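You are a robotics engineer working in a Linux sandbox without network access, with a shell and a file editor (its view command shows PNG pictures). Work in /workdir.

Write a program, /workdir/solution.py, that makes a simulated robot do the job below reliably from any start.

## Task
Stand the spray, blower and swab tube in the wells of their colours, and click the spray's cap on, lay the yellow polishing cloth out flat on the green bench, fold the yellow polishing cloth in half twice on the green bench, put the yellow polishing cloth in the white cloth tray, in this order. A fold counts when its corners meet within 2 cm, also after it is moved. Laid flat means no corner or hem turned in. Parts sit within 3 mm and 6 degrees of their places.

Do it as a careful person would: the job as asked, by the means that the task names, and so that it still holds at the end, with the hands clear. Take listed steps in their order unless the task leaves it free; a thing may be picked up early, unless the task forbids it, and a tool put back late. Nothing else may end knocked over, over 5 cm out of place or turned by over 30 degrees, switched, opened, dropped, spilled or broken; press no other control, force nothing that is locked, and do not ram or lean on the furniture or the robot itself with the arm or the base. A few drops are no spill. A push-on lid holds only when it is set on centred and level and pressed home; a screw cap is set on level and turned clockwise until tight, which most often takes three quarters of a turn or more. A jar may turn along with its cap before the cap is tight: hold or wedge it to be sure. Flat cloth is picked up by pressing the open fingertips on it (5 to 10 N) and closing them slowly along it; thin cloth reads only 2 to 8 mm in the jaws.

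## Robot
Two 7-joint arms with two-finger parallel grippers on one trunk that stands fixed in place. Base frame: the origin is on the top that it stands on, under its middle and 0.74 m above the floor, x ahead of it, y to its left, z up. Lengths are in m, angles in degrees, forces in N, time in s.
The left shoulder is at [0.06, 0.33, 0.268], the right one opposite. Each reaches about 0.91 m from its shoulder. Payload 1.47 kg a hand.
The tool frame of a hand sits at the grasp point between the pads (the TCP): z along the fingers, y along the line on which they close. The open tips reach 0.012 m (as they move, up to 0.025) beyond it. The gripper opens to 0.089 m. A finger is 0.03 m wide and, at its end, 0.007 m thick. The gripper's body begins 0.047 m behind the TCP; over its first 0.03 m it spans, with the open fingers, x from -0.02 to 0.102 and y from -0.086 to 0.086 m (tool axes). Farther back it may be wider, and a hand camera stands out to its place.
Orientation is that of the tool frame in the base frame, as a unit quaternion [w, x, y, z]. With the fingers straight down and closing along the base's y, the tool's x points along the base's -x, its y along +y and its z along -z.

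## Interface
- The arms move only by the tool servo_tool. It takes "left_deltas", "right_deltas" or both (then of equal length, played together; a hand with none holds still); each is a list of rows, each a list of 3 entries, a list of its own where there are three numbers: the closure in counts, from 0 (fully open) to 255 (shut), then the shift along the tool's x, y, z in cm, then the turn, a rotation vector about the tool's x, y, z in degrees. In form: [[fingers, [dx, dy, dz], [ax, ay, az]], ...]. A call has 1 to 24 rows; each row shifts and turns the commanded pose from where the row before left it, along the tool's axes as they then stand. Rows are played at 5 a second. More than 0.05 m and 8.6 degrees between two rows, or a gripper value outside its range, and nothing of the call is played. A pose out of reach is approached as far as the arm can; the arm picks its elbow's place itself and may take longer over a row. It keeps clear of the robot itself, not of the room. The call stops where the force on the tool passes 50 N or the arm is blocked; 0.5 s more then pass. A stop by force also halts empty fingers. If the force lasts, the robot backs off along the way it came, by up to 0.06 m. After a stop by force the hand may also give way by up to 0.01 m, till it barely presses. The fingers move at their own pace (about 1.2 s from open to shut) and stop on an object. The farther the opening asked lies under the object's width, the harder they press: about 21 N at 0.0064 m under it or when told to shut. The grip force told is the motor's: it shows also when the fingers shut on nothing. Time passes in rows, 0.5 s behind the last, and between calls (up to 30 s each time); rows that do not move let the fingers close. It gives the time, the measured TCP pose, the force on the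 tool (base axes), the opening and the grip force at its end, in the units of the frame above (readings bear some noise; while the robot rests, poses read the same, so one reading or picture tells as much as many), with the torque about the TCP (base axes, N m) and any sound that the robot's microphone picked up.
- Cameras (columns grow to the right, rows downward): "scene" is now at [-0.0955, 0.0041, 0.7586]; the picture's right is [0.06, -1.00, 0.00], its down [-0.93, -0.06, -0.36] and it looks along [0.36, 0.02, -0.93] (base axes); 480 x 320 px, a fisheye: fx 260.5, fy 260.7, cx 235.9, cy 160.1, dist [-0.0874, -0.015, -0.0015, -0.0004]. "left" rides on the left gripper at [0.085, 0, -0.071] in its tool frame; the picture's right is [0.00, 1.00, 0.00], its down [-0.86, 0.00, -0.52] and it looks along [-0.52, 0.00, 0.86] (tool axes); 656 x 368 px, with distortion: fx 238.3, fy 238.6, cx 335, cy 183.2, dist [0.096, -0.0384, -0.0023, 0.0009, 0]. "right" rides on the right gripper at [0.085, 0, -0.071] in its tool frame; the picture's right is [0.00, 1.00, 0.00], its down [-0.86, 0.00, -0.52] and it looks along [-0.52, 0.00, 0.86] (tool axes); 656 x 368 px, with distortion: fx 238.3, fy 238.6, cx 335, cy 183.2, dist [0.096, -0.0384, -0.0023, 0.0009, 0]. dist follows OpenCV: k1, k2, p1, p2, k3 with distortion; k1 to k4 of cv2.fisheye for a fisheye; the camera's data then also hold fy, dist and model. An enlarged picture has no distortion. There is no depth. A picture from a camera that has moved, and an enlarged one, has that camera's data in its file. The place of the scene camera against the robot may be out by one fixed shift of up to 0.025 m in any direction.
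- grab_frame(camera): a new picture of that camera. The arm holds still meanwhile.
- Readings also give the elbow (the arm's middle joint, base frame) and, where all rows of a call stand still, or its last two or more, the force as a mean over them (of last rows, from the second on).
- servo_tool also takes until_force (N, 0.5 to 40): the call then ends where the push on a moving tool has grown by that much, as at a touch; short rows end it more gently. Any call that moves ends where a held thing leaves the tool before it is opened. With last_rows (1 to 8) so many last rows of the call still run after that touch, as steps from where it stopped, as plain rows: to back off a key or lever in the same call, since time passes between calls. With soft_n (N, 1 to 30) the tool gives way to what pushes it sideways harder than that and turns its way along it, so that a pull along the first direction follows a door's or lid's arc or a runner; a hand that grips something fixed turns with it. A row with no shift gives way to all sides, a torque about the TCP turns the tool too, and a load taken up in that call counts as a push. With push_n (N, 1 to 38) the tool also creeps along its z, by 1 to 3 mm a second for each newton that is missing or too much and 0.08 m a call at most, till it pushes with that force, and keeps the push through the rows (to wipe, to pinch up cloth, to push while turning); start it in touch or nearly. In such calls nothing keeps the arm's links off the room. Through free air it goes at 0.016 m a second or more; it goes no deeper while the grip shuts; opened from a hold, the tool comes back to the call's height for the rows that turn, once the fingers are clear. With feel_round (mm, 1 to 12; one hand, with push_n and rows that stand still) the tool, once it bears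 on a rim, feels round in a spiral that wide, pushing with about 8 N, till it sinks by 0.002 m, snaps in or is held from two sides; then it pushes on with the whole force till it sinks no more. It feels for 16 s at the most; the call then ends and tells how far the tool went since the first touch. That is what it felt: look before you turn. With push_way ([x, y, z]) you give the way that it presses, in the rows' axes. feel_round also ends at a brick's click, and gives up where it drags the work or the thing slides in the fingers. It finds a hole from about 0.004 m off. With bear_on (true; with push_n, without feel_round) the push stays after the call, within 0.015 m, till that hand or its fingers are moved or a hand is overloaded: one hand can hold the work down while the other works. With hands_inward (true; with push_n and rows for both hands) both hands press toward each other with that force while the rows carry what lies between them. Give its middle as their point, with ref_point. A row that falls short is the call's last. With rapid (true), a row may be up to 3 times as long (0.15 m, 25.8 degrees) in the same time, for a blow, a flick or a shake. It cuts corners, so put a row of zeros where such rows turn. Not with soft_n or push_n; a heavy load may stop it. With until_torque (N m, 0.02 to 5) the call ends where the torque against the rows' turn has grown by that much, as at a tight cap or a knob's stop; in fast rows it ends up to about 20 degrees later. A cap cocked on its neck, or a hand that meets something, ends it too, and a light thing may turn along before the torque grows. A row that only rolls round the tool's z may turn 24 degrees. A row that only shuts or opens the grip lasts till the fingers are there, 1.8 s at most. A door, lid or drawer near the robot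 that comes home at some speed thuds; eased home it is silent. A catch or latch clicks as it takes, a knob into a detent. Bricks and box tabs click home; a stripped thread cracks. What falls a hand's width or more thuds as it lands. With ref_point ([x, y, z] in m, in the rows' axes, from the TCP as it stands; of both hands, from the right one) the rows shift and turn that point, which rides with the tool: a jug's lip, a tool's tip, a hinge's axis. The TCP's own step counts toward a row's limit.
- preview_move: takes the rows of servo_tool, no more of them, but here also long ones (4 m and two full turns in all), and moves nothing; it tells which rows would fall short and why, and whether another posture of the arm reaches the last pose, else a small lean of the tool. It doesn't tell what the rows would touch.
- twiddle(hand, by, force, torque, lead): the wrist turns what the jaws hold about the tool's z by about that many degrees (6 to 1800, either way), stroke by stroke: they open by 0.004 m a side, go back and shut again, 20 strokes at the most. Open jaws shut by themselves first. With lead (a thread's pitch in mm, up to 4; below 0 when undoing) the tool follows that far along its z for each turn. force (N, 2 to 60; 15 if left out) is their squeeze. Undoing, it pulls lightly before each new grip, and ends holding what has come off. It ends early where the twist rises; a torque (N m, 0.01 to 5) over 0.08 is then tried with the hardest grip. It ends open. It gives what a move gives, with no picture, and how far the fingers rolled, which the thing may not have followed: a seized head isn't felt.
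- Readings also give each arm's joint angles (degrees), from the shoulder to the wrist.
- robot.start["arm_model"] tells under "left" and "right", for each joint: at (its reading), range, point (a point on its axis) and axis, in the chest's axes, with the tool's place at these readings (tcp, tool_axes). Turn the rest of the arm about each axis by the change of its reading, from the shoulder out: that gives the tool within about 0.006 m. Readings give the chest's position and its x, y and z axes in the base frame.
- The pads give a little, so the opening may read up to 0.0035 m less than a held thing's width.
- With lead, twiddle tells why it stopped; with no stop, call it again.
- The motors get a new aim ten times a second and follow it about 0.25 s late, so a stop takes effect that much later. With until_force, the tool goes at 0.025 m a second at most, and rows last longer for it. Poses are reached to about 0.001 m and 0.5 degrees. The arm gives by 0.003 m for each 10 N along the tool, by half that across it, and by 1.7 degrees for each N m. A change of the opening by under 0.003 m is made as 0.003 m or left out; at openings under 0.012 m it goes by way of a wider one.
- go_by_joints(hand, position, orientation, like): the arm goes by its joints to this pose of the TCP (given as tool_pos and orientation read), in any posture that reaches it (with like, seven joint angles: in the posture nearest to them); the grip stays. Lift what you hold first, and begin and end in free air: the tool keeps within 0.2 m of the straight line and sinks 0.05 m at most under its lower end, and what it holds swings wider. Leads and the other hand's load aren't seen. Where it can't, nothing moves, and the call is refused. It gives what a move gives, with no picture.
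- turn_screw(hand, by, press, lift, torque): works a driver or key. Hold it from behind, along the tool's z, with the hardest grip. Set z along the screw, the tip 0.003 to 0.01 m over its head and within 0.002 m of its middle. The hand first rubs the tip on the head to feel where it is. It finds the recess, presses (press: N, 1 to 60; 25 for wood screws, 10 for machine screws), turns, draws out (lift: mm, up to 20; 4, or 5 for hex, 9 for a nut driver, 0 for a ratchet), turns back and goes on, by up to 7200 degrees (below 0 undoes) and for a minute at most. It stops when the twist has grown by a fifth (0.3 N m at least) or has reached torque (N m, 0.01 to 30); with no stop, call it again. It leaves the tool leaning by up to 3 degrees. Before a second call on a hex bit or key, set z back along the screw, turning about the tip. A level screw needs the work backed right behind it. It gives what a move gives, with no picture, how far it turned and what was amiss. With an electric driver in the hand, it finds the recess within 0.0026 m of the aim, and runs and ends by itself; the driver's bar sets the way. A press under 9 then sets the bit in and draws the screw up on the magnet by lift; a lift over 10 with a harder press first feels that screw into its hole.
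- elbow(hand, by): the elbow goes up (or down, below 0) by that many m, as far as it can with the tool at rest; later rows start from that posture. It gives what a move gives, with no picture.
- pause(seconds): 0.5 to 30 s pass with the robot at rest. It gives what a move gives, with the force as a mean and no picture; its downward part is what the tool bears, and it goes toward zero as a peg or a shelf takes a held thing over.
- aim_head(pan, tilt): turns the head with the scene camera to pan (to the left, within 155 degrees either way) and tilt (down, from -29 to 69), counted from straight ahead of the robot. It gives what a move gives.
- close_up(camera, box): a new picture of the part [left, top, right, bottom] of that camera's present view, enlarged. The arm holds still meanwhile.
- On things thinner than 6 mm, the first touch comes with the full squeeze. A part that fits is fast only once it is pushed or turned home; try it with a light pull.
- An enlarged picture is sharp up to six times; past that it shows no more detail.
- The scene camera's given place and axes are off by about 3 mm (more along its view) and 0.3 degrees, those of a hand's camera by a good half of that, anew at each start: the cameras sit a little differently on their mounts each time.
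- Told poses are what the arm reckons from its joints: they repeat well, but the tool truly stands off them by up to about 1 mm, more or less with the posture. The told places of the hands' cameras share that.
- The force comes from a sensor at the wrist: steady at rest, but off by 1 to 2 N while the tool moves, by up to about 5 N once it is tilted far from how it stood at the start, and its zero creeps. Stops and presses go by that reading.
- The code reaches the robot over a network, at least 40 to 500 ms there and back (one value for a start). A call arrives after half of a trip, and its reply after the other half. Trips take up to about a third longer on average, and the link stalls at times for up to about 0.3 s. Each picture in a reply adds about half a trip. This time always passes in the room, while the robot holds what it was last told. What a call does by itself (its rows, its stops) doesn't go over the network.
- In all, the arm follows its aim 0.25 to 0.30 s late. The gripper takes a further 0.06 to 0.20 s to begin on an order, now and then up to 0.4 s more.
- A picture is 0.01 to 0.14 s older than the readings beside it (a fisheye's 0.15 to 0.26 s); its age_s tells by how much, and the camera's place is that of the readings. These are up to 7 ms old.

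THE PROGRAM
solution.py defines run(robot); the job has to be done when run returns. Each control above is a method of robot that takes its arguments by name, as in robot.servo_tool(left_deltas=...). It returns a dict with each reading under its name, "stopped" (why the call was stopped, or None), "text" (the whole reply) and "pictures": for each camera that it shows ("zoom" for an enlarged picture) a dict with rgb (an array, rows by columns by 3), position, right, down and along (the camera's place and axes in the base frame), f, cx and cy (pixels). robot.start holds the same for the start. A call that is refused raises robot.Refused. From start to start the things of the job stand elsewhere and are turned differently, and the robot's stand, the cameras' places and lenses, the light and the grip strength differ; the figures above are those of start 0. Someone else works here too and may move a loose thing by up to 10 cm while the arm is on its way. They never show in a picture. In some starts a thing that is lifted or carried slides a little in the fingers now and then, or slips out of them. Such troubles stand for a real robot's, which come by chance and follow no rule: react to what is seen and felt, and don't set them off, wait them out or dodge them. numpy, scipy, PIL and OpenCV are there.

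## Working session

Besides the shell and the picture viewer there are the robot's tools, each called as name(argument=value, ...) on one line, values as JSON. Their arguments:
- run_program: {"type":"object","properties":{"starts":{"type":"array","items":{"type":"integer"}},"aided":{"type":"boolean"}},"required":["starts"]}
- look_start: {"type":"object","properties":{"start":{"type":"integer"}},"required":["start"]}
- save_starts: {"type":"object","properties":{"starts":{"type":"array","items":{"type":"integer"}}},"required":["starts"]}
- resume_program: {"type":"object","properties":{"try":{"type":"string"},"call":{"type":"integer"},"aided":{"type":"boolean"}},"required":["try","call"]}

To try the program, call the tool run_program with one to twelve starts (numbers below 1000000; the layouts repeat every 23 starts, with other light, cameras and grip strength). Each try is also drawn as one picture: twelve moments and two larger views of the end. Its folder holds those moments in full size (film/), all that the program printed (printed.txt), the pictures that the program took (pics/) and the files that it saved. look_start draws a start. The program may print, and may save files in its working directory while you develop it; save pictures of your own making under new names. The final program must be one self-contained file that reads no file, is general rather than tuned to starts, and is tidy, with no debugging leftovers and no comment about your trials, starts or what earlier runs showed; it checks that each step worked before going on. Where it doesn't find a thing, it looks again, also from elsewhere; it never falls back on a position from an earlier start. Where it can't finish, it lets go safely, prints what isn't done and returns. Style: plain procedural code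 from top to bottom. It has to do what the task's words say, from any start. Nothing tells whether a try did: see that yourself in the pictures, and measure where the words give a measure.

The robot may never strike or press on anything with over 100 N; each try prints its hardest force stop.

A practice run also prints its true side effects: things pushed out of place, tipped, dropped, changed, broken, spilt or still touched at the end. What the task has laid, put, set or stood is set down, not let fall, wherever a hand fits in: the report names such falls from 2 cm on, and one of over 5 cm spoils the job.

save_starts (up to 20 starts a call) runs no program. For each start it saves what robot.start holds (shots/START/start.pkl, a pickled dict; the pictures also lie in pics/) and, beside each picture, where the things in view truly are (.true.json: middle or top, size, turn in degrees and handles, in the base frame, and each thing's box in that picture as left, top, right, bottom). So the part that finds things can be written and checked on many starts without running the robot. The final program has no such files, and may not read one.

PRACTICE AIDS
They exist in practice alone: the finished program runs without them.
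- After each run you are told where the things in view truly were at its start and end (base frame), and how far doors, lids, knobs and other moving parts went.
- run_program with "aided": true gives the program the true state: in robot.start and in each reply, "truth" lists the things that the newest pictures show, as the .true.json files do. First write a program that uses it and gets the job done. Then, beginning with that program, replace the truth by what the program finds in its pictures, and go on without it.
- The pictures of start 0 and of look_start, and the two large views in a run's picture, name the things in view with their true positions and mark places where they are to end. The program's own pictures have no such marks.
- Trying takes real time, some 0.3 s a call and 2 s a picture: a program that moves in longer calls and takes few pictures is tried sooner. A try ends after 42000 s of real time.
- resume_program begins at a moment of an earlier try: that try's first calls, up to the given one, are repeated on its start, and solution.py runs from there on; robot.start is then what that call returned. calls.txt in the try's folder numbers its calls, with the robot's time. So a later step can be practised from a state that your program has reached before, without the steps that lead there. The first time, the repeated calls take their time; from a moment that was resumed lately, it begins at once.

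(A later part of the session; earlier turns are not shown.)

```bash
cd /workdir; cat src/d_items.py
```

```text
# ---------------------------------------------------------------- standing things in the rack

PAD = 0.01             # from the TCP to the middle of the pads
CAP_SEAT = 0.086       # the height of the cap's foot on the spray
HOVER = 0.035          # how high a carried thing passes over its goal


def clearance(hand, poses, width, posts, load=()):
    """The least gap on the way through poses, below 0 where it is out of easy reach.

    load is a list of spheres (x, y, z, radius) in the tool frame."""
    least, before = 1.0, None
    way = [between(a, b, share) for a, b in zip(poses, poses[1:])
           for share in np.arange(0, 1, 1 / (1 + int(max(norm(b[0] - a[0]) / 0.025, turn_between(a, b) / 12))))]
    for pose in poses[-1:] + way[::-1]:
        easy = posture(hand, pose)
        if easy is None or least <= 0 or (before is not None and np.abs(easy[0] - before).max() > 45):
            return -1.0
        spheres = hand_spheres(pose, width)
        carried = [(*(pose[0] + pose[1] @ sphere[:3]), sphere[3]) for sphere in load]
        least = min(least, gap_to_posts(np.vstack([spheres, *carried]), posts),
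                    (spheres[:, 2] - spheres[:, 3] + 0.015 * (spheres[:, 3] < 0.01)).min(),
                    gap_to_posts(vec([*easy[2], 0.055]), robot_posts()))
        before = easy[0]
    return least


def grip_of(name, place):
    return THINGS[name]["grip" if place[1][2] > 0.5 else "waist"]


def yaws_for(place):
    """The hand's yaws that suit a standing or a lying thing."""
    return range(-180, 180, 15) if abs(place[1][2]) > 0.5 else [yaw_of(place[1]), yaw_of(-place[1])]


def grip_pose(name, place, yaw, tilt):
    axes = downward(yaw, tilt)
    pads = place[0] + grip_of(name, place)[0] * place[1]
    if name == "blower" and place[1][2] > 0.5:
        return pads - FINGER_REACH * axes[:, 2], axes  # the tips alone bear on its tapering nozzle
    lowest = 0.0165 * np.cos(np.radians(tilt)) + 0.015 * abs(np.sin(np.radians(tilt)))
    pads[2] = max(pads[2], floor_at(pads) + lowest + 0.002)
    return pads - PAD * axes[:, 2], axes


def in_tool(pose, place):
    return (place[0] - pose[0]) @ pose[1], place[1] @ pose[1]


def set_pose(held, place, yaw):
    """The hand's pose that puts a held thing (its place in the tool frame) in a place."""
    tilt = np.arctan2(held[1][0], -held[1][2]) - np.arctan2(place[1] @ heading(yaw), place[1][2])
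    axes = downward(yaw, np.degrees(tilt))
    return place[0] - axes @ held[0], axes


def load_spheres(name, held):
    thing = THINGS[name]
    heights = np.arange(0.008, thing["height"], 0.012)
    radii = [next(radius for top, radius in thing["bulk"] if top >= height) for height in heights]
    return [(*(held[0] + max(height, 0.7 * radius) * held[1]), radius) for height, radius in zip(heights, radii)]


def home_of(name):
    if name == "cap":
        return state["things"]["spray"][0] + CAP_SEAT * UP, UP
    return state["wells"][WELL_OF[name]], UP


def spare_spots(posts):
    """Free spots on the bench, the handiest first."""
    room = cv2.distanceTransform(np.uint8(state["bench"]), cv2.DIST_L2, 5) * 0.005
    spots = bench_grid(0.005)[::6, ::6][room[::6, ::6] > 0.04]
    gaps = [min(gap_to_posts(vec([*spot, 0]), posts), 0.09) for spot in spots]
    order = np.argsort([abs(norm((spot - shoulder("right"))[:2]) - 0.48) + 0.2 * abs(spot[1] + 0.25) - 4 * gap
                        for spot, gap in zip(spots, gaps)])
    return [spots[k] for k in order if gaps[k] > 0.04]


def carry_route(hand, name, grip, goal, held, width, posts):
    """The lowest clear way from a grip to a pose just over the goal's rim, or None."""
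    foot = goal[0] + goal[1] @ held[0]
    rim = WELL_FLOOR + THINGS["spray"]["height"] if foot[2] > CAP_SEAT else WELL_RIM
    over = shifted(goal, max(rim + HOVER - foot[2], HOVER) * UP)
    lifted = shifted(grip, 0.03 * UP)
    for lift, radius in itertools.product((0.0, 0.025, 0.05, 0.09, 0.12), (0.25, 0.3, 0.36)):
        z = goal[0][2] - foot[2] + WELL_RIM + HOVER + lift
        first, last = raised(lifted, z), raised(over, z)
        middle = raised(between(first, last, 0.5), last[0][2] - 0.03)
        route = [lifted, unfolded(hand, first, radius - 0.03), unfolded(hand, middle, radius),
                 unfolded(hand, last, min(radius, 0.27)), over]
        if clearance(hand, route[1:], width, posts, load_spheres(name, held)) > 0.008 \
                and clearance(hand, route[:2], width, posts, load_spheres(name, held)) > 0.003:
            return route
    return None


def plan_transfer(hand, name, goals, slack):
    """The easiest way to take a thing to one of some places, or None. The jaws open by slack more than it needs."""
    place, posts = state["things"][name], bench_posts(but=name)
    width = grip_of(name, place)[1]
    choices = []

    def cost(pose, opening):
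        gap = clearance(hand, approach(hand, pose), opening, posts)
        if gap < 0.003:
            return np.inf
        joints = posture(hand, pose)[0]
        return max(0.02 - gap, 0) / 0.008 + (joints[4] / 60) ** 2 + (joints[6] / 130) ** 2 + ramp(joints[3], 160, 177)

    for tilt in (0, -10, -20, -30, -40, -48, 12) if place[1][2] > 0.5 else (0, -20, -30, -36, 30, 45, 55, 62):
        puts, pairs = {}, []
        for yaw in yaws_for(place):
            grip = grip_pose(name, place, yaw, tilt)
            held, first = in_tool(grip, place), cost(grip, width + slack)
            kind = tuple(np.round(held[1], 2))
            if first < np.inf and kind not in puts:
                puts[kind] = [(cost(set_pose(held, goal, to), width + 0.014), goal, to)
                              for goal in goals for to in yaws_for(goal)]
            pairs += [(abs(tilt) / 25 + first + second + abs(wrap(yaw - to)) / 180, yaw, tilt, goal, to)
                      for second, goal, to in puts.get(kind, []) if first + second < np.inf]
        choices += sorted(pairs, key=lambda pair: pair[0])[:12]
    for _, yaw, tilt, goal, to in sorted(choices, key=lambda choice: choice[0]):
        grip = grip_pose(name, place, yaw, tilt)
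        held = in_tool(grip, place)
        if carry_route(hand, name, grip, set_pose(held, goal, to), held, width, posts):
            return dict(hand=hand, yaw=yaw, tilt=tilt, goal=goal, goal_yaw=to, opening=width + slack)
    return None


def handy_lies(name, spots, posts):
    """Ways to lay a thing on these spots, such that a slanted grip can then stand it up."""
    thing, places = THINGS[name], []
    for spot, aside in itertools.product(spots, (0, -25, 25)):
        yaw = yaw_of(spot - shoulder("right")) + aside
        place = spot + heading(yaw) * thing["height"] / 2 + thing["radius"] * UP, -heading(yaw)
        if clearance("right", approach("right", grip_pose(name, place, yaw, 55)), 0.075, posts) > 0.006:
            places.append(place)
    return places[:18:3]


def choose_transfer(name):
    """Plans the way home for a thing; failing that, to stand it on a spare spot or to lay it there more handily."""
    standing, posts = state["things"][name][1][2] > 0.5, bench_posts(but=name)
    spots = spare_spots(posts)
    upright = [(spot, UP) for spot in spots[:24:4]]
    aims = ([home_of(name)], upright) if standing else (upright, handy_lies(name, spots[:40], posts))
    for hand, slack, goals in itertools.product(HANDS[::-1], (0.026, 0.01), aims):
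        plan = plan_transfer(hand, name, goals, slack)
        if plan:
            return dict(plan, home=standing and goals is not upright)
    raise Trouble(f"there is no room to grip the {name}")


def thing_points(name, place):
    return np.vstack([points for _, points in thing_parts(name, *place)])


def refine_place(hand, name, place):
    """A thing's place as an enlarged picture shows it, or None if it is not there."""
    picture = without_others(close_up(hand, thing_points(name, place)), name)
    if abs(place[1][2]) > 0.5:
        score, found = fit_standing(picture, name, place[0], 0.003)
    else:
        score, found = fit_lying(picture, name, place[0] + place[1] * THINGS[name]["height"] / 2, yaw_of(place[1]), 0.003)
    return found if score > 0.3 and norm(found[0] - place[0]) < 0.008 else None


def pick_up(name, plan):
    """Grips a thing, looking at it again on the way. Returns the grip's pose, or None if the thing is not as planned."""
    hand, place = plan["hand"], state["things"][name]
    width = grip_of(name, place)[1]
    way = approach(hand, grip_pose(name, place, plan["yaw"], plan["tilt"]))
    send_alone(hand, way[0])
    if hand not in state["mount"]:
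        look_from(hand, way[0])
    state["opening"][hand] = plan["opening"]
    for pose in way[:2]:
        move({hand: pose})
        if name not in spot_things(photograph(hand)) and pose is way[1]:
            del state["things"][name]
            return None
        now = state["things"][name]
        if (norm(now[0] - place[0]) > 0.012 or now[1] @ place[1] < 0.98
                or clearance(hand, way, plan["opening"], bench_posts(but=name)) < 0):
            return None
    place = refine_place(hand, name, now)
    if place is None:
        return None
    yaw = min(yaws_for(place), key=lambda yaw: abs(wrap(yaw - plan["yaw"])))
    state["things"][name], way = place, approach(hand, grip_pose(name, place, yaw, plan["tilt"]))
    move({hand: way[2]}, step=0.02)
    if glide({hand: way[3]}, step=0.005, until_force=5):
        return None
    set_opening([hand], 0)
    return way[3] if abs(reading(hand, "width") - width) < 0.007 else None


def press_down(hand, force, **options):
    play({hand: [pose_of(hand)] * 6}, push_n=force, push_way=(-UP @ pose_of(hand)[1]).tolist(), **options)


def lower_to(hand, pose):
    """Lowers the held thing till it touches. Returns how far over the pose that was."""
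    if not glide({hand: shifted(pose, 0.006 * UP)}, step=0.005, until_force=4):
        glide({hand: shifted(pose, -0.004 * UP)}, step=0.0015, until_force=4)
    return pose_of(hand)[0][2] - pose[0][2]


def carry(hand, route):
    """Takes the held thing through a route. Returns whether that went well."""
    return not (glide({hand: route[0]}, step=0.015) or glide(*({hand: pose} for pose in route[1:]), step=0.025))


def insert(hand, goal, feel):
    """Lowers the held thing into its well, feeling for the way in if told to. Returns whether it went in."""
    short = lower_to(hand, goal)
    if short > 0.024 and feel:
        press_down(hand, 8, feel_round=6)
    elif 0.006 < short < 0.024:
        lower_to(hand, goal)
    return pose_of(hand)[0][2] - goal[0][2] < 0.02


def set_cap_on(hand, goal, feel):
    """Sets the held cap on the spray, and presses as hard as the grip allows. Returns whether it went on."""
    spray = state["things"]["spray"]
    score, found = fit_standing(close_up(hand, thing_points("spray", spray)), "spray", spray[0], 0.002)
    if score > 0.2 and norm(found[0] - spray[0]) < 0.004:
        goal, state["things"]["spray"] = shifted(goal, found[0] - spray[0]), found
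    move({hand: raised(goal, pose_of(hand)[0][2])})
    state["heard"] = ""
    if lower_to(hand, goal) > 0.019 and feel:
        press_down(hand, 8, feel_round=4)
    for force in (10, 20):
        if not state["heard"] and pose_of(hand)[0][2] - goal[0][2] < 0.019:
            press_down(hand, force, bear_on=True)
    return pose_of(hand)[0][2] - goal[0][2] < 0.009 or bool(state["heard"])


def click_cap(hand):
    """Presses on the cap with shut fingertips, unless it has clicked already."""
    axes = pose_of(hand)[1]
    tip = vec(-0.014 * np.clip(10 * axes[2, 0], -1, 1), 0, FINGER_REACH)
    for _ in range(2):
        if not state["heard"]:
            touch = home_of("cap")[0] + THINGS["cap"]["height"] * UP - axes @ tip, axes
            set_opening([hand], 0)
            move({hand: shifted(touch, 0.02 * UP)}, step=0.02)
            lower_to(hand, touch)
            for force in (24, 38, 38):
                if not state["heard"]:
                    press_down(hand, force, bear_on=True)
            move({hand: approach(hand, touch)[1]}, step=0.02)
    if not state["heard"]:
        state["doubts"].append("the cap was pressed on, but no click was heard")


def transfer(name, plan, feel):
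    """Takes a thing to the place of a plan, else back to where it was. Returns whether it got there."""
    hand, grip = plan["hand"], pick_up(name, plan)
    place, route = state["things"].get(name), None
    if grip:
        held, width = in_tool(grip, place), grip_of(name, place)[1]
        goal = set_pose(held, plan["goal"], plan["goal_yaw"])
        route = carry_route(hand, name, grip, goal, held, width, bench_posts(but=name))
    if route is None:
        set_opening([hand], max(reading(hand, "width") + 0.014, state["opening"][hand], 0.04))
        return False
    there = carry(hand, route)
    if there and plan["home"]:
        there = (set_cap_on if name == "cap" else insert)(hand, goal, feel)
    elif there:
        lower_to(hand, goal)
    if reading(hand, "width") < 0.002:
        del state["things"][name]
        return False
    if not there:
        here = pose_of(hand)[0]
        done = min(range(len(route)), key=lambda k: norm(route[k][0] - here))
        if carry(hand, [shifted(pose, 0.01 * UP) for pose in route[done::-1]]):
            lower_to(hand, grip)
    set_opening([hand], width + 0.014)
    state["things"][name] = plan["goal"] if there else place
    return there


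def is_home(hand, name):
    """Whether a thing is seen standing in its place."""
    home = home_of(name)
    picture = close_up(hand, thing_points(name, home), 25)
    score, found = fit(picture, lambda v: thing_parts(name, home[0] + [*v, 0]), [0, 0], [0.002] * 2)
    return score > (0.3 if name in ("blower", "cap") else 0.17) and norm(found) < 0.008


def put_home(name):
    for attempt in range(10):
        if name not in state["things"]:
            command("pause", seconds=2)
            search_for(name)
        plan = choose_transfer(name)
        hand = plan["hand"]
        if transfer(name, plan, feel=attempt % 3 == 2):
            move(*({hand: pose} for pose in approach(hand, pose_of(hand))[2:0:-1]))
            if plan["home"] and is_home(hand, name):
                if name == "cap":
                    click_cap(hand)
                state["done"].append(name)
                return
            if plan["home"] or name not in spot_things(photograph(hand)):
                del state["things"][name]
    raise Trouble(f"the {name} could not be put in its place")
```

```bash
cd /workdir; cat src/e_cloth.py
```

```text
# ---------------------------------------------------------------- seeing the cloth

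CLOTH = (0.29, 0.37)   # its short and its long side
THICKNESS = 0.001
CELL = 0.002           # the spacing of the points of its outline


def free_area():
    """The limits (near, far, right, left) of the bench's clear part, beside the tray and the rack."""
    top = cv2.morphologyEx(np.uint8(state["bench"]), cv2.MORPH_OPEN, np.ones((7, 7)))
    grid = bench_grid(0.005)
    beside = max(tray_parts(*state["tray"])[0][1][:, 1].max(), *(well[1] + 0.035 for well in state["wells"].values()))
    return 0.13, grid[top.sum(1) > 20, 0, 0].max(), beside, grid[0, top.sum(0) > 20, 1].max()


def cloth_outline(picture, z=0.003):
    """Evenly spaced points around the cloth, counterclockwise, or None."""
    grid = bench_grid(CELL)
    _, far, _, left = free_area()
    yellow = sample(picture["colour"]["yellow"], project(picture, grid + z * UP)) > 0.35
    yellow &= (grid[..., 0] < far + 0.01) & (grid[..., 1] < left + 0.01) & (grid[..., 1] > state["tray"][1] - 0.2)
    borders, _ = cv2.findContours(cv2.morphologyEx(np.uint8(yellow), cv2.MORPH_OPEN, np.ones((3, 3))),
                                  cv2.RETR_EXTERNAL, cv2.CHAIN_APPROX_NONE)
    border = max(borders, key=cv2.contourArea, default=None)
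    if border is None or cv2.contourArea(border) * CELL**2 < 0.006:
        return None
    points = ndimage.gaussian_filter1d(grid[border[:, 0, 1], border[:, 0, 0]], 1, axis=0, mode="wrap")
    points = points if area_of(points) > 0 else points[::-1]
    way = np.cumsum(norm(points - np.roll(points, 1, 0)))
    return np.transpose([np.interp(np.arange(0, way[-1], CELL), way, values, period=way[-1]) for values in points.T])


def area_of(points):
    return np.cross(points, np.roll(points, -1, 0))[:, 2].sum() / 2


def look_at_cloth(*first):
    """The cloth's outline as seen from above; first are lookouts to try before the usual ones."""
    for hand, pose in first + (("left", (vec(0.48, 0.16, 0.42), downward(0, 5))),
                               ("right", (vec(0.40, -0.12, 0.40), downward(60, 15))),
                               ("left", (vec(0.42, 0.10, 0.30), downward(-30, -15)))):
        points = cloth_outline(look_from(hand, pose))
        if points is not None:
            return points
    raise Trouble("the cloth was not found")


def corner_near(picture, guess, u, v, z=0.003):
    """The corner within 4 cm of a guess whose hems run off along u and v, or None."""
    steps = np.arange(-0.04, 0.1, 0.001)
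    grid = at_height(guess, z) + steps[:, None, None] * u + steps[:, None] * v
    yellow, bench = (sample(picture["colour"][name], project(picture, grid)) for name in ("yellow", "bench"))
    borders = [np.maximum(np.gradient(yellow, axis=axis), 0) * ndimage.maximum_filter(bench, 11) for axis in (0, 1)]
    runs = [np.cumsum(ndimage.gaussian_filter1d(border, 2, axis), 1 - axis) for axis, border in enumerate(borders)]
    hems = np.array([runs[0][:80, 50:130] - runs[0][:80, 5:85], runs[1][50:130, :80] - runs[1][5:85, :80]])
    best = np.unravel_index(np.argmax(np.sqrt(np.maximum(hems, 0)).sum(0)), (80, 80))
    return at_height(grid[best], 0) if hems[:, best[0], best[1]].min() > 1.2 else None


def line_through(points):
    """The middle and the direction of a run of points, and how far they stray from that line."""
    middle = points.mean(0)
    way = np.linalg.svd(points - middle, full_matrices=False)[2][0]
    return middle, way * np.sign(way @ (points[-1] - points[0])), np.std((points - middle) @ cross(UP, way))


def find_tips(points):
    """The jutting spots of an outline, each with the ways of its two edges and how much it is like a true corner."""
    ahead, behind = np.roll(points, -8, 0) - points, points - np.roll(points, 8, 0)
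    bend = np.degrees(np.arctan2(np.cross(behind, ahead)[:, 2], (behind * ahead).sum(1)))
    tips = []
    for index in np.flatnonzero((bend > 35) & (bend == ndimage.maximum_filter1d(bend, 19, mode="wrap"))):
        (_, onward, stray_a), (_, back, stray_b) = (
            line_through(points.take(index + way * np.arange(3, 19), 0, mode="wrap")) for way in (1, -1))
        angle = angle_about(UP, onward, back) % 360
        worth = (ramp(-abs(angle - 88), -50, -12) * (0.4 + 0.6 * ramp(bend[index], 45, 75))
                 * (0.5 + 0.5 * ramp(-max(stray_a, stray_b), -0.002, -0.0006)))
        tips.append(dict(index=index, point=points[index], onward=onward, back=back, angle=angle, worth=worth))
    return tips


def fit_rectangle(points):
    """The corners of the four-sided figure whose sides follow the outline best, counterclockwise."""
    corners = np.c_[cv2.boxPoints(cv2.minAreaRect(np.float32(points[:, :2]))), np.zeros(4)]
    corners = corners if area_of(corners) > 0 else corners[::-1]
    sides = []
    for a, b in zip(corners, np.roll(corners, -1, 0)):
        along, inward = (points - a) @ (b - a) / norm(b - a) ** 2, (points - a) @ cross(UP, unit(b - a))
        run = points[(np.abs(along - 0.5) < 0.42) & (inward < 0.045)]
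        if len(run) < 10:
            return corners
        sides.append(line_through(run[np.argsort(run @ (b - a))]))
    return np.array([a + u * cross(b - a, v)[2] / cross(u, v)[2]
                     for (a, u, _), (b, v, _) in zip(sides[-1:] + sides, sides)])


def shape_of(points):
    """The corners of the outline's rectangle, its sides' lengths, and how far the outline strays from it."""
    corners = fit_rectangle(points)
    polygon = np.float32(corners[:, :2])
    stray = max(abs(cv2.pointPolygonTest(polygon, point[:2].tolist(), True)) for point in points)
    missing = max(norm(points - corner).min() for corner in corners)
    return corners, norm(np.roll(corners, -1, 0) - corners), max(stray, missing)


def is_flat(points):
    _, sides, stray = shape_of(points)
    return stray < 0.014 and np.all(np.sort(sides) > np.repeat(CLOTH, 2) - 0.018)


# ---------------------------------------------------------------- holding the cloth

PINCH = 0.04           # the opening with which flat cloth is pinched


def tips_of(hand):
    return pose_of(hand)[0] + FINGER_REACH * pose_of(hand)[1][:, 2]


def tips_at(point, axes):
    """The pose in which the shut fingertips are over a point, their lowest edge at its height."""
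    return point - FINGER_REACH * axes[:, 2] + (0.015 * abs(axes[2, 0]) + 0.007 * abs(axes[2, 1])) * UP, axes


def pinned(tip, axes, width, toward):
    """The pose in which one fingertip is at a point, and the other lies width away on the side of toward."""
    return tip - finger_reach(width) * axes[:, 2] + width / 2 * np.sign(axes[:, 1] @ toward) * axes[:, 1], axes


def leaning(hand, tips, yaw):
    """The pose with the fingertips at a point, the fingers as nearly straight down as the arm's reach allows."""
    out = at_height(tips - shoulder(hand), 0)
    reach = np.clip(norm(out), 0.235 + 0.42 * tips[2], 0.07 + np.sqrt(0.615**2 - tips[2] ** 2))
    lean = np.degrees(np.arcsin(np.clip((reach - norm(out)) / 0.247, -0.9, 0.9)))
    return tips_at(tips, turn(cross(UP, unit(out)), lean) @ downward(yaw))


def arm_spheres(hand, pose):
    _, elbow, wrist = posture(hand, pose)
    links = np.vstack([np.linspace(shoulder(hand), elbow, 4), np.linspace(elbow, wrist, 6)])
    return np.vstack([hand_spheres(pose, PINCH), np.c_[links, np.full(len(links), 0.055)]])


def is_clear(waypoints):
    """Whether the hands can go through waypoints in easy postures, clear of each other and of the bench's things."""
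    posts = bench_posts()
    if any(clearance(hand, [point[hand] for point in waypoints], PINCH, posts) < 0.004 for hand in waypoints[0]):
        return False
    for point in waypoints if len(waypoints[0]) == 2 else []:
        a, b = (arm_spheres(hand, point[hand]) for hand in HANDS)
        if (norm(a[:, None, :3] - b[:, :3]) - a[:, None, 3] - b[:, 3]).min() < 0.012:
            return False
    return True


def poses_at(grips, middle, yaw, half):
    """The poses of hands that hold the cloth on a line; grips tells each hand's end of it and its own turn from it."""
    return {hand: leaning(hand, middle + end * half * heading(yaw), yaw + own) for hand, (end, own) in grips.items()}


def through(grips, stations):
    """Waypoints through stations (middle, yaw, half), close enough together to follow their curve."""
    waypoints = []
    for a, b in zip(stations, stations[1:]):
        swept = wrap(b[1] - a[1])
        count = 1 + int(max(norm(b[0] - a[0]) / 0.07, abs(swept) / 15))
        waypoints += [poses_at(grips, a[0] + share * (b[0] - a[0]), a[1] + share * swept, a[2] + share * (b[2] - a[2]))
                      for share in np.arange(count) / count]
    return waypoints + [poses_at(grips, *stations[-1])]


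def laying(grips, half, way, drop, middle):
    """The waypoints that draw hanging cloth along the yaw way till it lies around middle, or None.

    Its lower edge is first swept flat over the bench, lest it roll under."""
    near, _, right, _ = free_area()
    hang = drop - 0.022
    for run_up in (0.1, 0.07, 0.04, 0.01, -0.02):
        profile = ((hang + run_up + 0.04, hang + 0.022), (hang + run_up + 0.02, hang + 0.005),
                   (hang + 0.2 * run_up - 0.03, hang - 0.04), (0.045, 0.035), (0, 0.008))
        points = [middle + (drop / 2 - behind) * heading(way) + z * UP for behind, z in profile]
        waypoints = through(grips, [(point, way + 90, half) for point in points])
        if points[0][0] > near + 0.02 and points[0][1] > right + half and is_clear(waypoints):
            return waypoints
    return None


def lifting(grips, middle, yaw, half, hung, way):
    """The waypoints that lift a held edge to the point hung, turned to face along the yaw way."""
    return through(grips, [(at_height(middle, 0.3 * hung[2]), yaw, half),
                           (at_height(middle, min(hung[2], 0.24)), yaw, half), (hung, way + 90, half)])


def plan_hold(spots, way, hung, lay, halves=()):
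    """How hands can pinch their spots, hang the cloth at the point hung and lay it down facing the yaw way, or None.

    A spot is (point, way of the held edge, end of that edge); lay(grips, half, way) plans the laying."""
    (first, edge, _), (last, _, _) = (pick(spots.values(), key=lambda spot: spot[2]) for pick in (min, max))
    middle, yaw, half = (first + last) / 2, yaw_of(last - first if len(spots) == 2 else edge), norm(last - first) / 2
    for turns in itertools.product((0, 180), repeat=len(spots)):
        grips = {hand: (spots[hand][2], own) for hand, own in zip(spots, turns)}
        poses = {hand: tips_at(point + 0.0027 * UP, downward(yaw_of(edge) + grips[hand][1]))
                 for hand, (point, edge, _) in spots.items()}
        lift = lifting(grips, middle, yaw, half, hung, way)
        if is_clear([poses] + lift) and all(lay(grips, max(half, wide), way) for wide in halves or [half]):
            return dict(spots=spots, poses=poses, grips=grips, lift=lift, hung=hung, half=half, way=way, lay=lay)
    return None


def first_plan(plans):
    plan = next(filter(None, plans), None)
    if plan is None:
        raise Trouble("there is no room to take the cloth")
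    return plan


def has_cloth(hands):
    return all(reading(hand, "width") > 0.0007 for hand in hands)


def aloft(hand, pose):
    return leaning(hand, at_height(pose[0], TRAVEL_Z - 0.02), yaw_of(pose[1][:, 0]))


def hover_over(poses):
    """Brings the hands to travel height over these poses."""
    for count, hand in enumerate(sorted(poses)):
        (swing if count else send_alone)(hand, aloft(hand, poses[hand]))


def pinch(poses):
    """Presses the open fingertips on the cloth and shuts them, which takes its top layer."""
    state["opening"].update(dict.fromkeys(poses, PINCH))
    move({hand: shifted(pose, 0.045 * UP) for hand, pose in poses.items()}, step=0.03)
    glide({hand: shifted(pose, 0.012 * UP) for hand, pose in poses.items()}, poses, step=0.008)
    for hand, pose in poses.items():
        play({hand: [pose_of(hand)] * 4}, [PINCH] * 3 + [0], push_n=7)
        if not has_cloth([hand]):
            glide({hand: shifted(pose, 0.01 * UP)}, step=0.01)
            set_opening([hand], PINCH + 0.006)
            glide({hand: pose}, step=0.005)
            play({hand: [pose_of(hand)] * 4}, [PINCH + 0.006] * 3 + [0], push_n=7)
    if not has_cloth(poses):
        raise Trouble("the fingers missed the cloth")


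def draw(waypoints, step=0.025):
    """Carries the cloth through waypoints, and makes sure that the hands still have it."""
    move(*waypoints, step=step)
    if not has_cloth(waypoints[0]):
        raise Trouble("the cloth slipped from the fingers")


def inward(hand, hands):
    """The way from a hand to the middle of these hands."""
    return unit(at_height(np.mean([tips_of(other) for other in hands], 0) - tips_of(hand), 0))


def let_go(hands, way):
    """Draws the leading fingers off the cloth and lifts the hands a little, nearer together lest it cling to them."""
    widths = np.linspace(0.016, 0.034, 4)
    play({hand: [shifted(pinned(tips_of(hand), pose_of(hand)[1], width, way), width * abs(pose_of(hand)[1][2, 1]) * UP)
                 for width in widths] for hand in hands}, widths)
    glide({hand: shifted(pose_of(hand), 0.012 * inward(hand, hands) + 0.03 * UP) for hand in hands}, step=0.01)


def lift_off(hands):
    """Takes the empty hands up to travel height, and feels whether the cloth still ties them together."""
    for _ in range(3):
        set_opening(hands, 0.05)
        closer = {hand: 0.015 * inward(hand, hands) for hand in hands}
        glide({hand: aloft(hand, shifted(pose_of(hand), closer[hand])) for hand in hands})
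        if len(hands) == 1 or not glide({hand: shifted(pose_of(hand), -3 * closer[hand]) for hand in hands},
                                        step=0.01, until_force=5):
            return
        glide({hand: shifted(pose_of(hand), 3 * closer[hand] - 0.12 * UP) for hand in hands}, step=0.02)
    raise Trouble("the cloth clings to the fingers")


def pat(spots, slants, thickness):
    """Presses creases flat with the shut fingertips, at a list of spots ({hand: point}) that are met at a slant."""
    yaws = {hand: yaw_of(pose_of(hand)[1][:, 0]) for hand in slants}
    set_opening(slants, 0)
    glide(*({hand: leaning(hand, at_height(spot[hand] - back * slants[hand], thickness + z), yaws[hand]) for hand in spot}
            for spot in spots for back, z in ((0.012, 0.022), (0, 0.004), (0, -0.001), (0, -0.001), (0, 0.022))), step=0.012)


def put_hem_down(way, thickness):
    """Lets go of a hem that both hands hold near its corners, and pats those flat."""
    tips, outward = ({hand: find(hand) for hand in HANDS} for find in (tips_of, lambda hand: -inward(hand, HANDS)))
    let_go(HANDS, way)
    pat([{hand: tips[hand] + ahead * way + aside * outward[hand] for hand in HANDS}
         for ahead, aside in ((0.012, 0), (0.012, 0.026), (0.024, 0.032))],
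        {hand: unit(way + outward[hand]) for hand in HANDS}, thickness)


def set_down(hands):
    """Lowers whatever cloth the hands still hold to the bench, and lets go."""
    near, far, right, left = free_area()
    holding = [hand for hand in hands if has_cloth([hand]) and state["opening"][hand] == 0]
    if holding:
        middle = np.mean([tips_of(hand) for hand in holding], 0)
        shift = np.clip(middle, (near + 0.2, right + 0.1, 0.012), (far - 0.15, left - 0.2, 0.012)) - middle
        shift *= 1 if middle[2] > 0.05 else UP
        glide({hand: leaning(hand, tips_of(hand) + shift + 0.01 * inward(hand, holding), yaw_of(pose_of(hand)[1][:, 0]))
               for hand in holding}, step=0.03)
    let_go(hands, np.zeros(3))
    lift_off(hands)


def stretch(grips, middle, yaw, half):
    """Draws the hands apart till the cloth between them is taut. Returns half their distance with a little slack."""
    glide(*(poses_at(grips, middle, yaw, wider) for wider in np.arange(half, 0.24, 0.02)), step=0.01, until_force=2.5)
    return norm(tips_of("left") - tips_of("right")) / 2 - 0.005


# ---------------------------------------------------------------- spreading the cloth

OFF_CORNER = 0.037     # a pinch leaves a crease, which must not lie across a corner
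OFF_HEM = 0.013


def corner_pinch(tip, end):
    """Where to pinch a tip at the first (-1) or the last (1) end of a hem, and that hem's counterclockwise way."""
    hem = tip["onward"] if end < 0 else -tip["back"]
    return tip["point"] - end * OFF_CORNER * hem + OFF_HEM * cross(UP, hem), hem, end


def rank_pairs(points, released):
    """Pairs of tips in counterclockwise order, with first those most likely to be the two ends of one hem."""
    ranked = []
    for a, b in itertools.permutations(find_tips(points), 2):
        chord = b["point"] - a["point"]
        run = points.take(range(a["index"], b["index"] + len(points) * (b["index"] < a["index"])), 0, mode="wrap")
        if norm(chord) > 0.23 and len(run) < 0.56 * len(points):
            straight = ramp(-np.abs((run - a["point"]) @ cross(UP, unit(chord))).max(), -0.06, -0.015)
            side = max(ramp(-abs(norm(chord) - length + 0.008), -0.05, -0.015) for length in CLOTH)
            again = sum(any(norm(tip["point"] - spot) < 0.05 for spot in released) for tip in (a, b))
            ranked.append((a["worth"] + b["worth"] + side * (0.4 + 0.6 * straight) + 2 * min(norm(chord), 0.42)
                           - (0, 0.2, 0.9)[again], a, b))
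    ranked.sort(key=lambda pair: -pair[0])
    return [(a, b) for worth, a, b in ranked if worth > max(1.3, ranked[0][0] - 0.7)]


def spreading(grips, half, way):
    """The waypoints that lay the whole cloth down along the yaw way, or None."""
    _, far, right, left = free_area()
    width = 2 * (half + OFF_CORNER)
    drop = np.interp(width, (0.1, 0.3, 0.35, 0.4, 0.46), (0.42, CLOTH[1] - 0.01, CLOTH[0] - 0.01, CLOTH[0] - 0.01, 0.23))
    size = np.abs(drop * heading(way)) + np.abs(max(width, 0.3) * heading(way + 90))
    middle = vec(far - 0.04 - size[0] / 2, min(right + 0.04 + size[1] / 2, (right + left) / 2 - 0.01), 0)
    return laying(grips, half, way, drop, middle)


def spread_plans(points, released):
    """Ways to take the cloth, the best first: by two tips, else by one, which draws it out for the next round.

    It is always laid down with the outer fingers leading, so that its hem is not left turned in."""
    _, _, right, left = free_area()
    hung = vec(0.4, (right + left) / 2 - 0.04, 0.34)
    for a, b in rank_pairs(points, released):
        options = [({"right": corner_pinch(a, -1), "left": corner_pinch(b, 1)}, 0),
                   ({"left": corner_pinch(a, -1), "right": corner_pinch(b, 1)}, 180)]
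        for spots, way in options[::1 if a["point"][1] < b["point"][1] else -1]:
            yield plan_hold(spots, way, hung, spreading, [side / 2 - OFF_CORNER for side in CLOTH])
    tips = sorted(find_tips(points), key=lambda tip: -tip["worth"] - 4 * norm(tip["point"] - points.mean(0)))
    for (hand, way), tip, end in itertools.product((("left", 90), ("right", 0), ("right", -90)), tips, (-1, 1)):
        yield plan_hold({hand: corner_pinch(tip, end)}, way, hung + 0.1 * UP, spreading)


def hang_and_lay(plan):
    """Carries out a plan to take the cloth up and lay it down. Returns where the hands let it go."""
    grips, way, half = plan["grips"], plan["way"], plan["half"]
    hover_over(plan["poses"])
    pinch(plan["poses"])
    draw(plan["lift"])
    half = half and stretch(grips, plan["hung"], way + 90, half)
    draw(first_plan([plan["lay"](grips, half, way)]))
    released = [at_height(tips_of(hand), 0) for hand in grips]
    if min(abs(2 * (half + OFF_CORNER) + 0.015 - side) for side in CLOTH) < 0.02:
        put_hem_down(heading(way), THICKNESS)
    else:
        let_go(grips, heading(way))
    lift_off(grips)
    return released


def spread_cloth():
    """Lays the cloth out flat. Returns its outline."""
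    released = []
    for _ in range(12):
        points = look_at_cloth()
        if is_flat(points):
            return points
        plan = first_plan(spread_plans(points, released))
        try:
            released = hang_and_lay(plan)
        except Trouble:
            released = [point for point, _, _ in plan["spots"].values()]
            set_down(plan["grips"])
    raise Trouble("the cloth could not be laid out flat")
```

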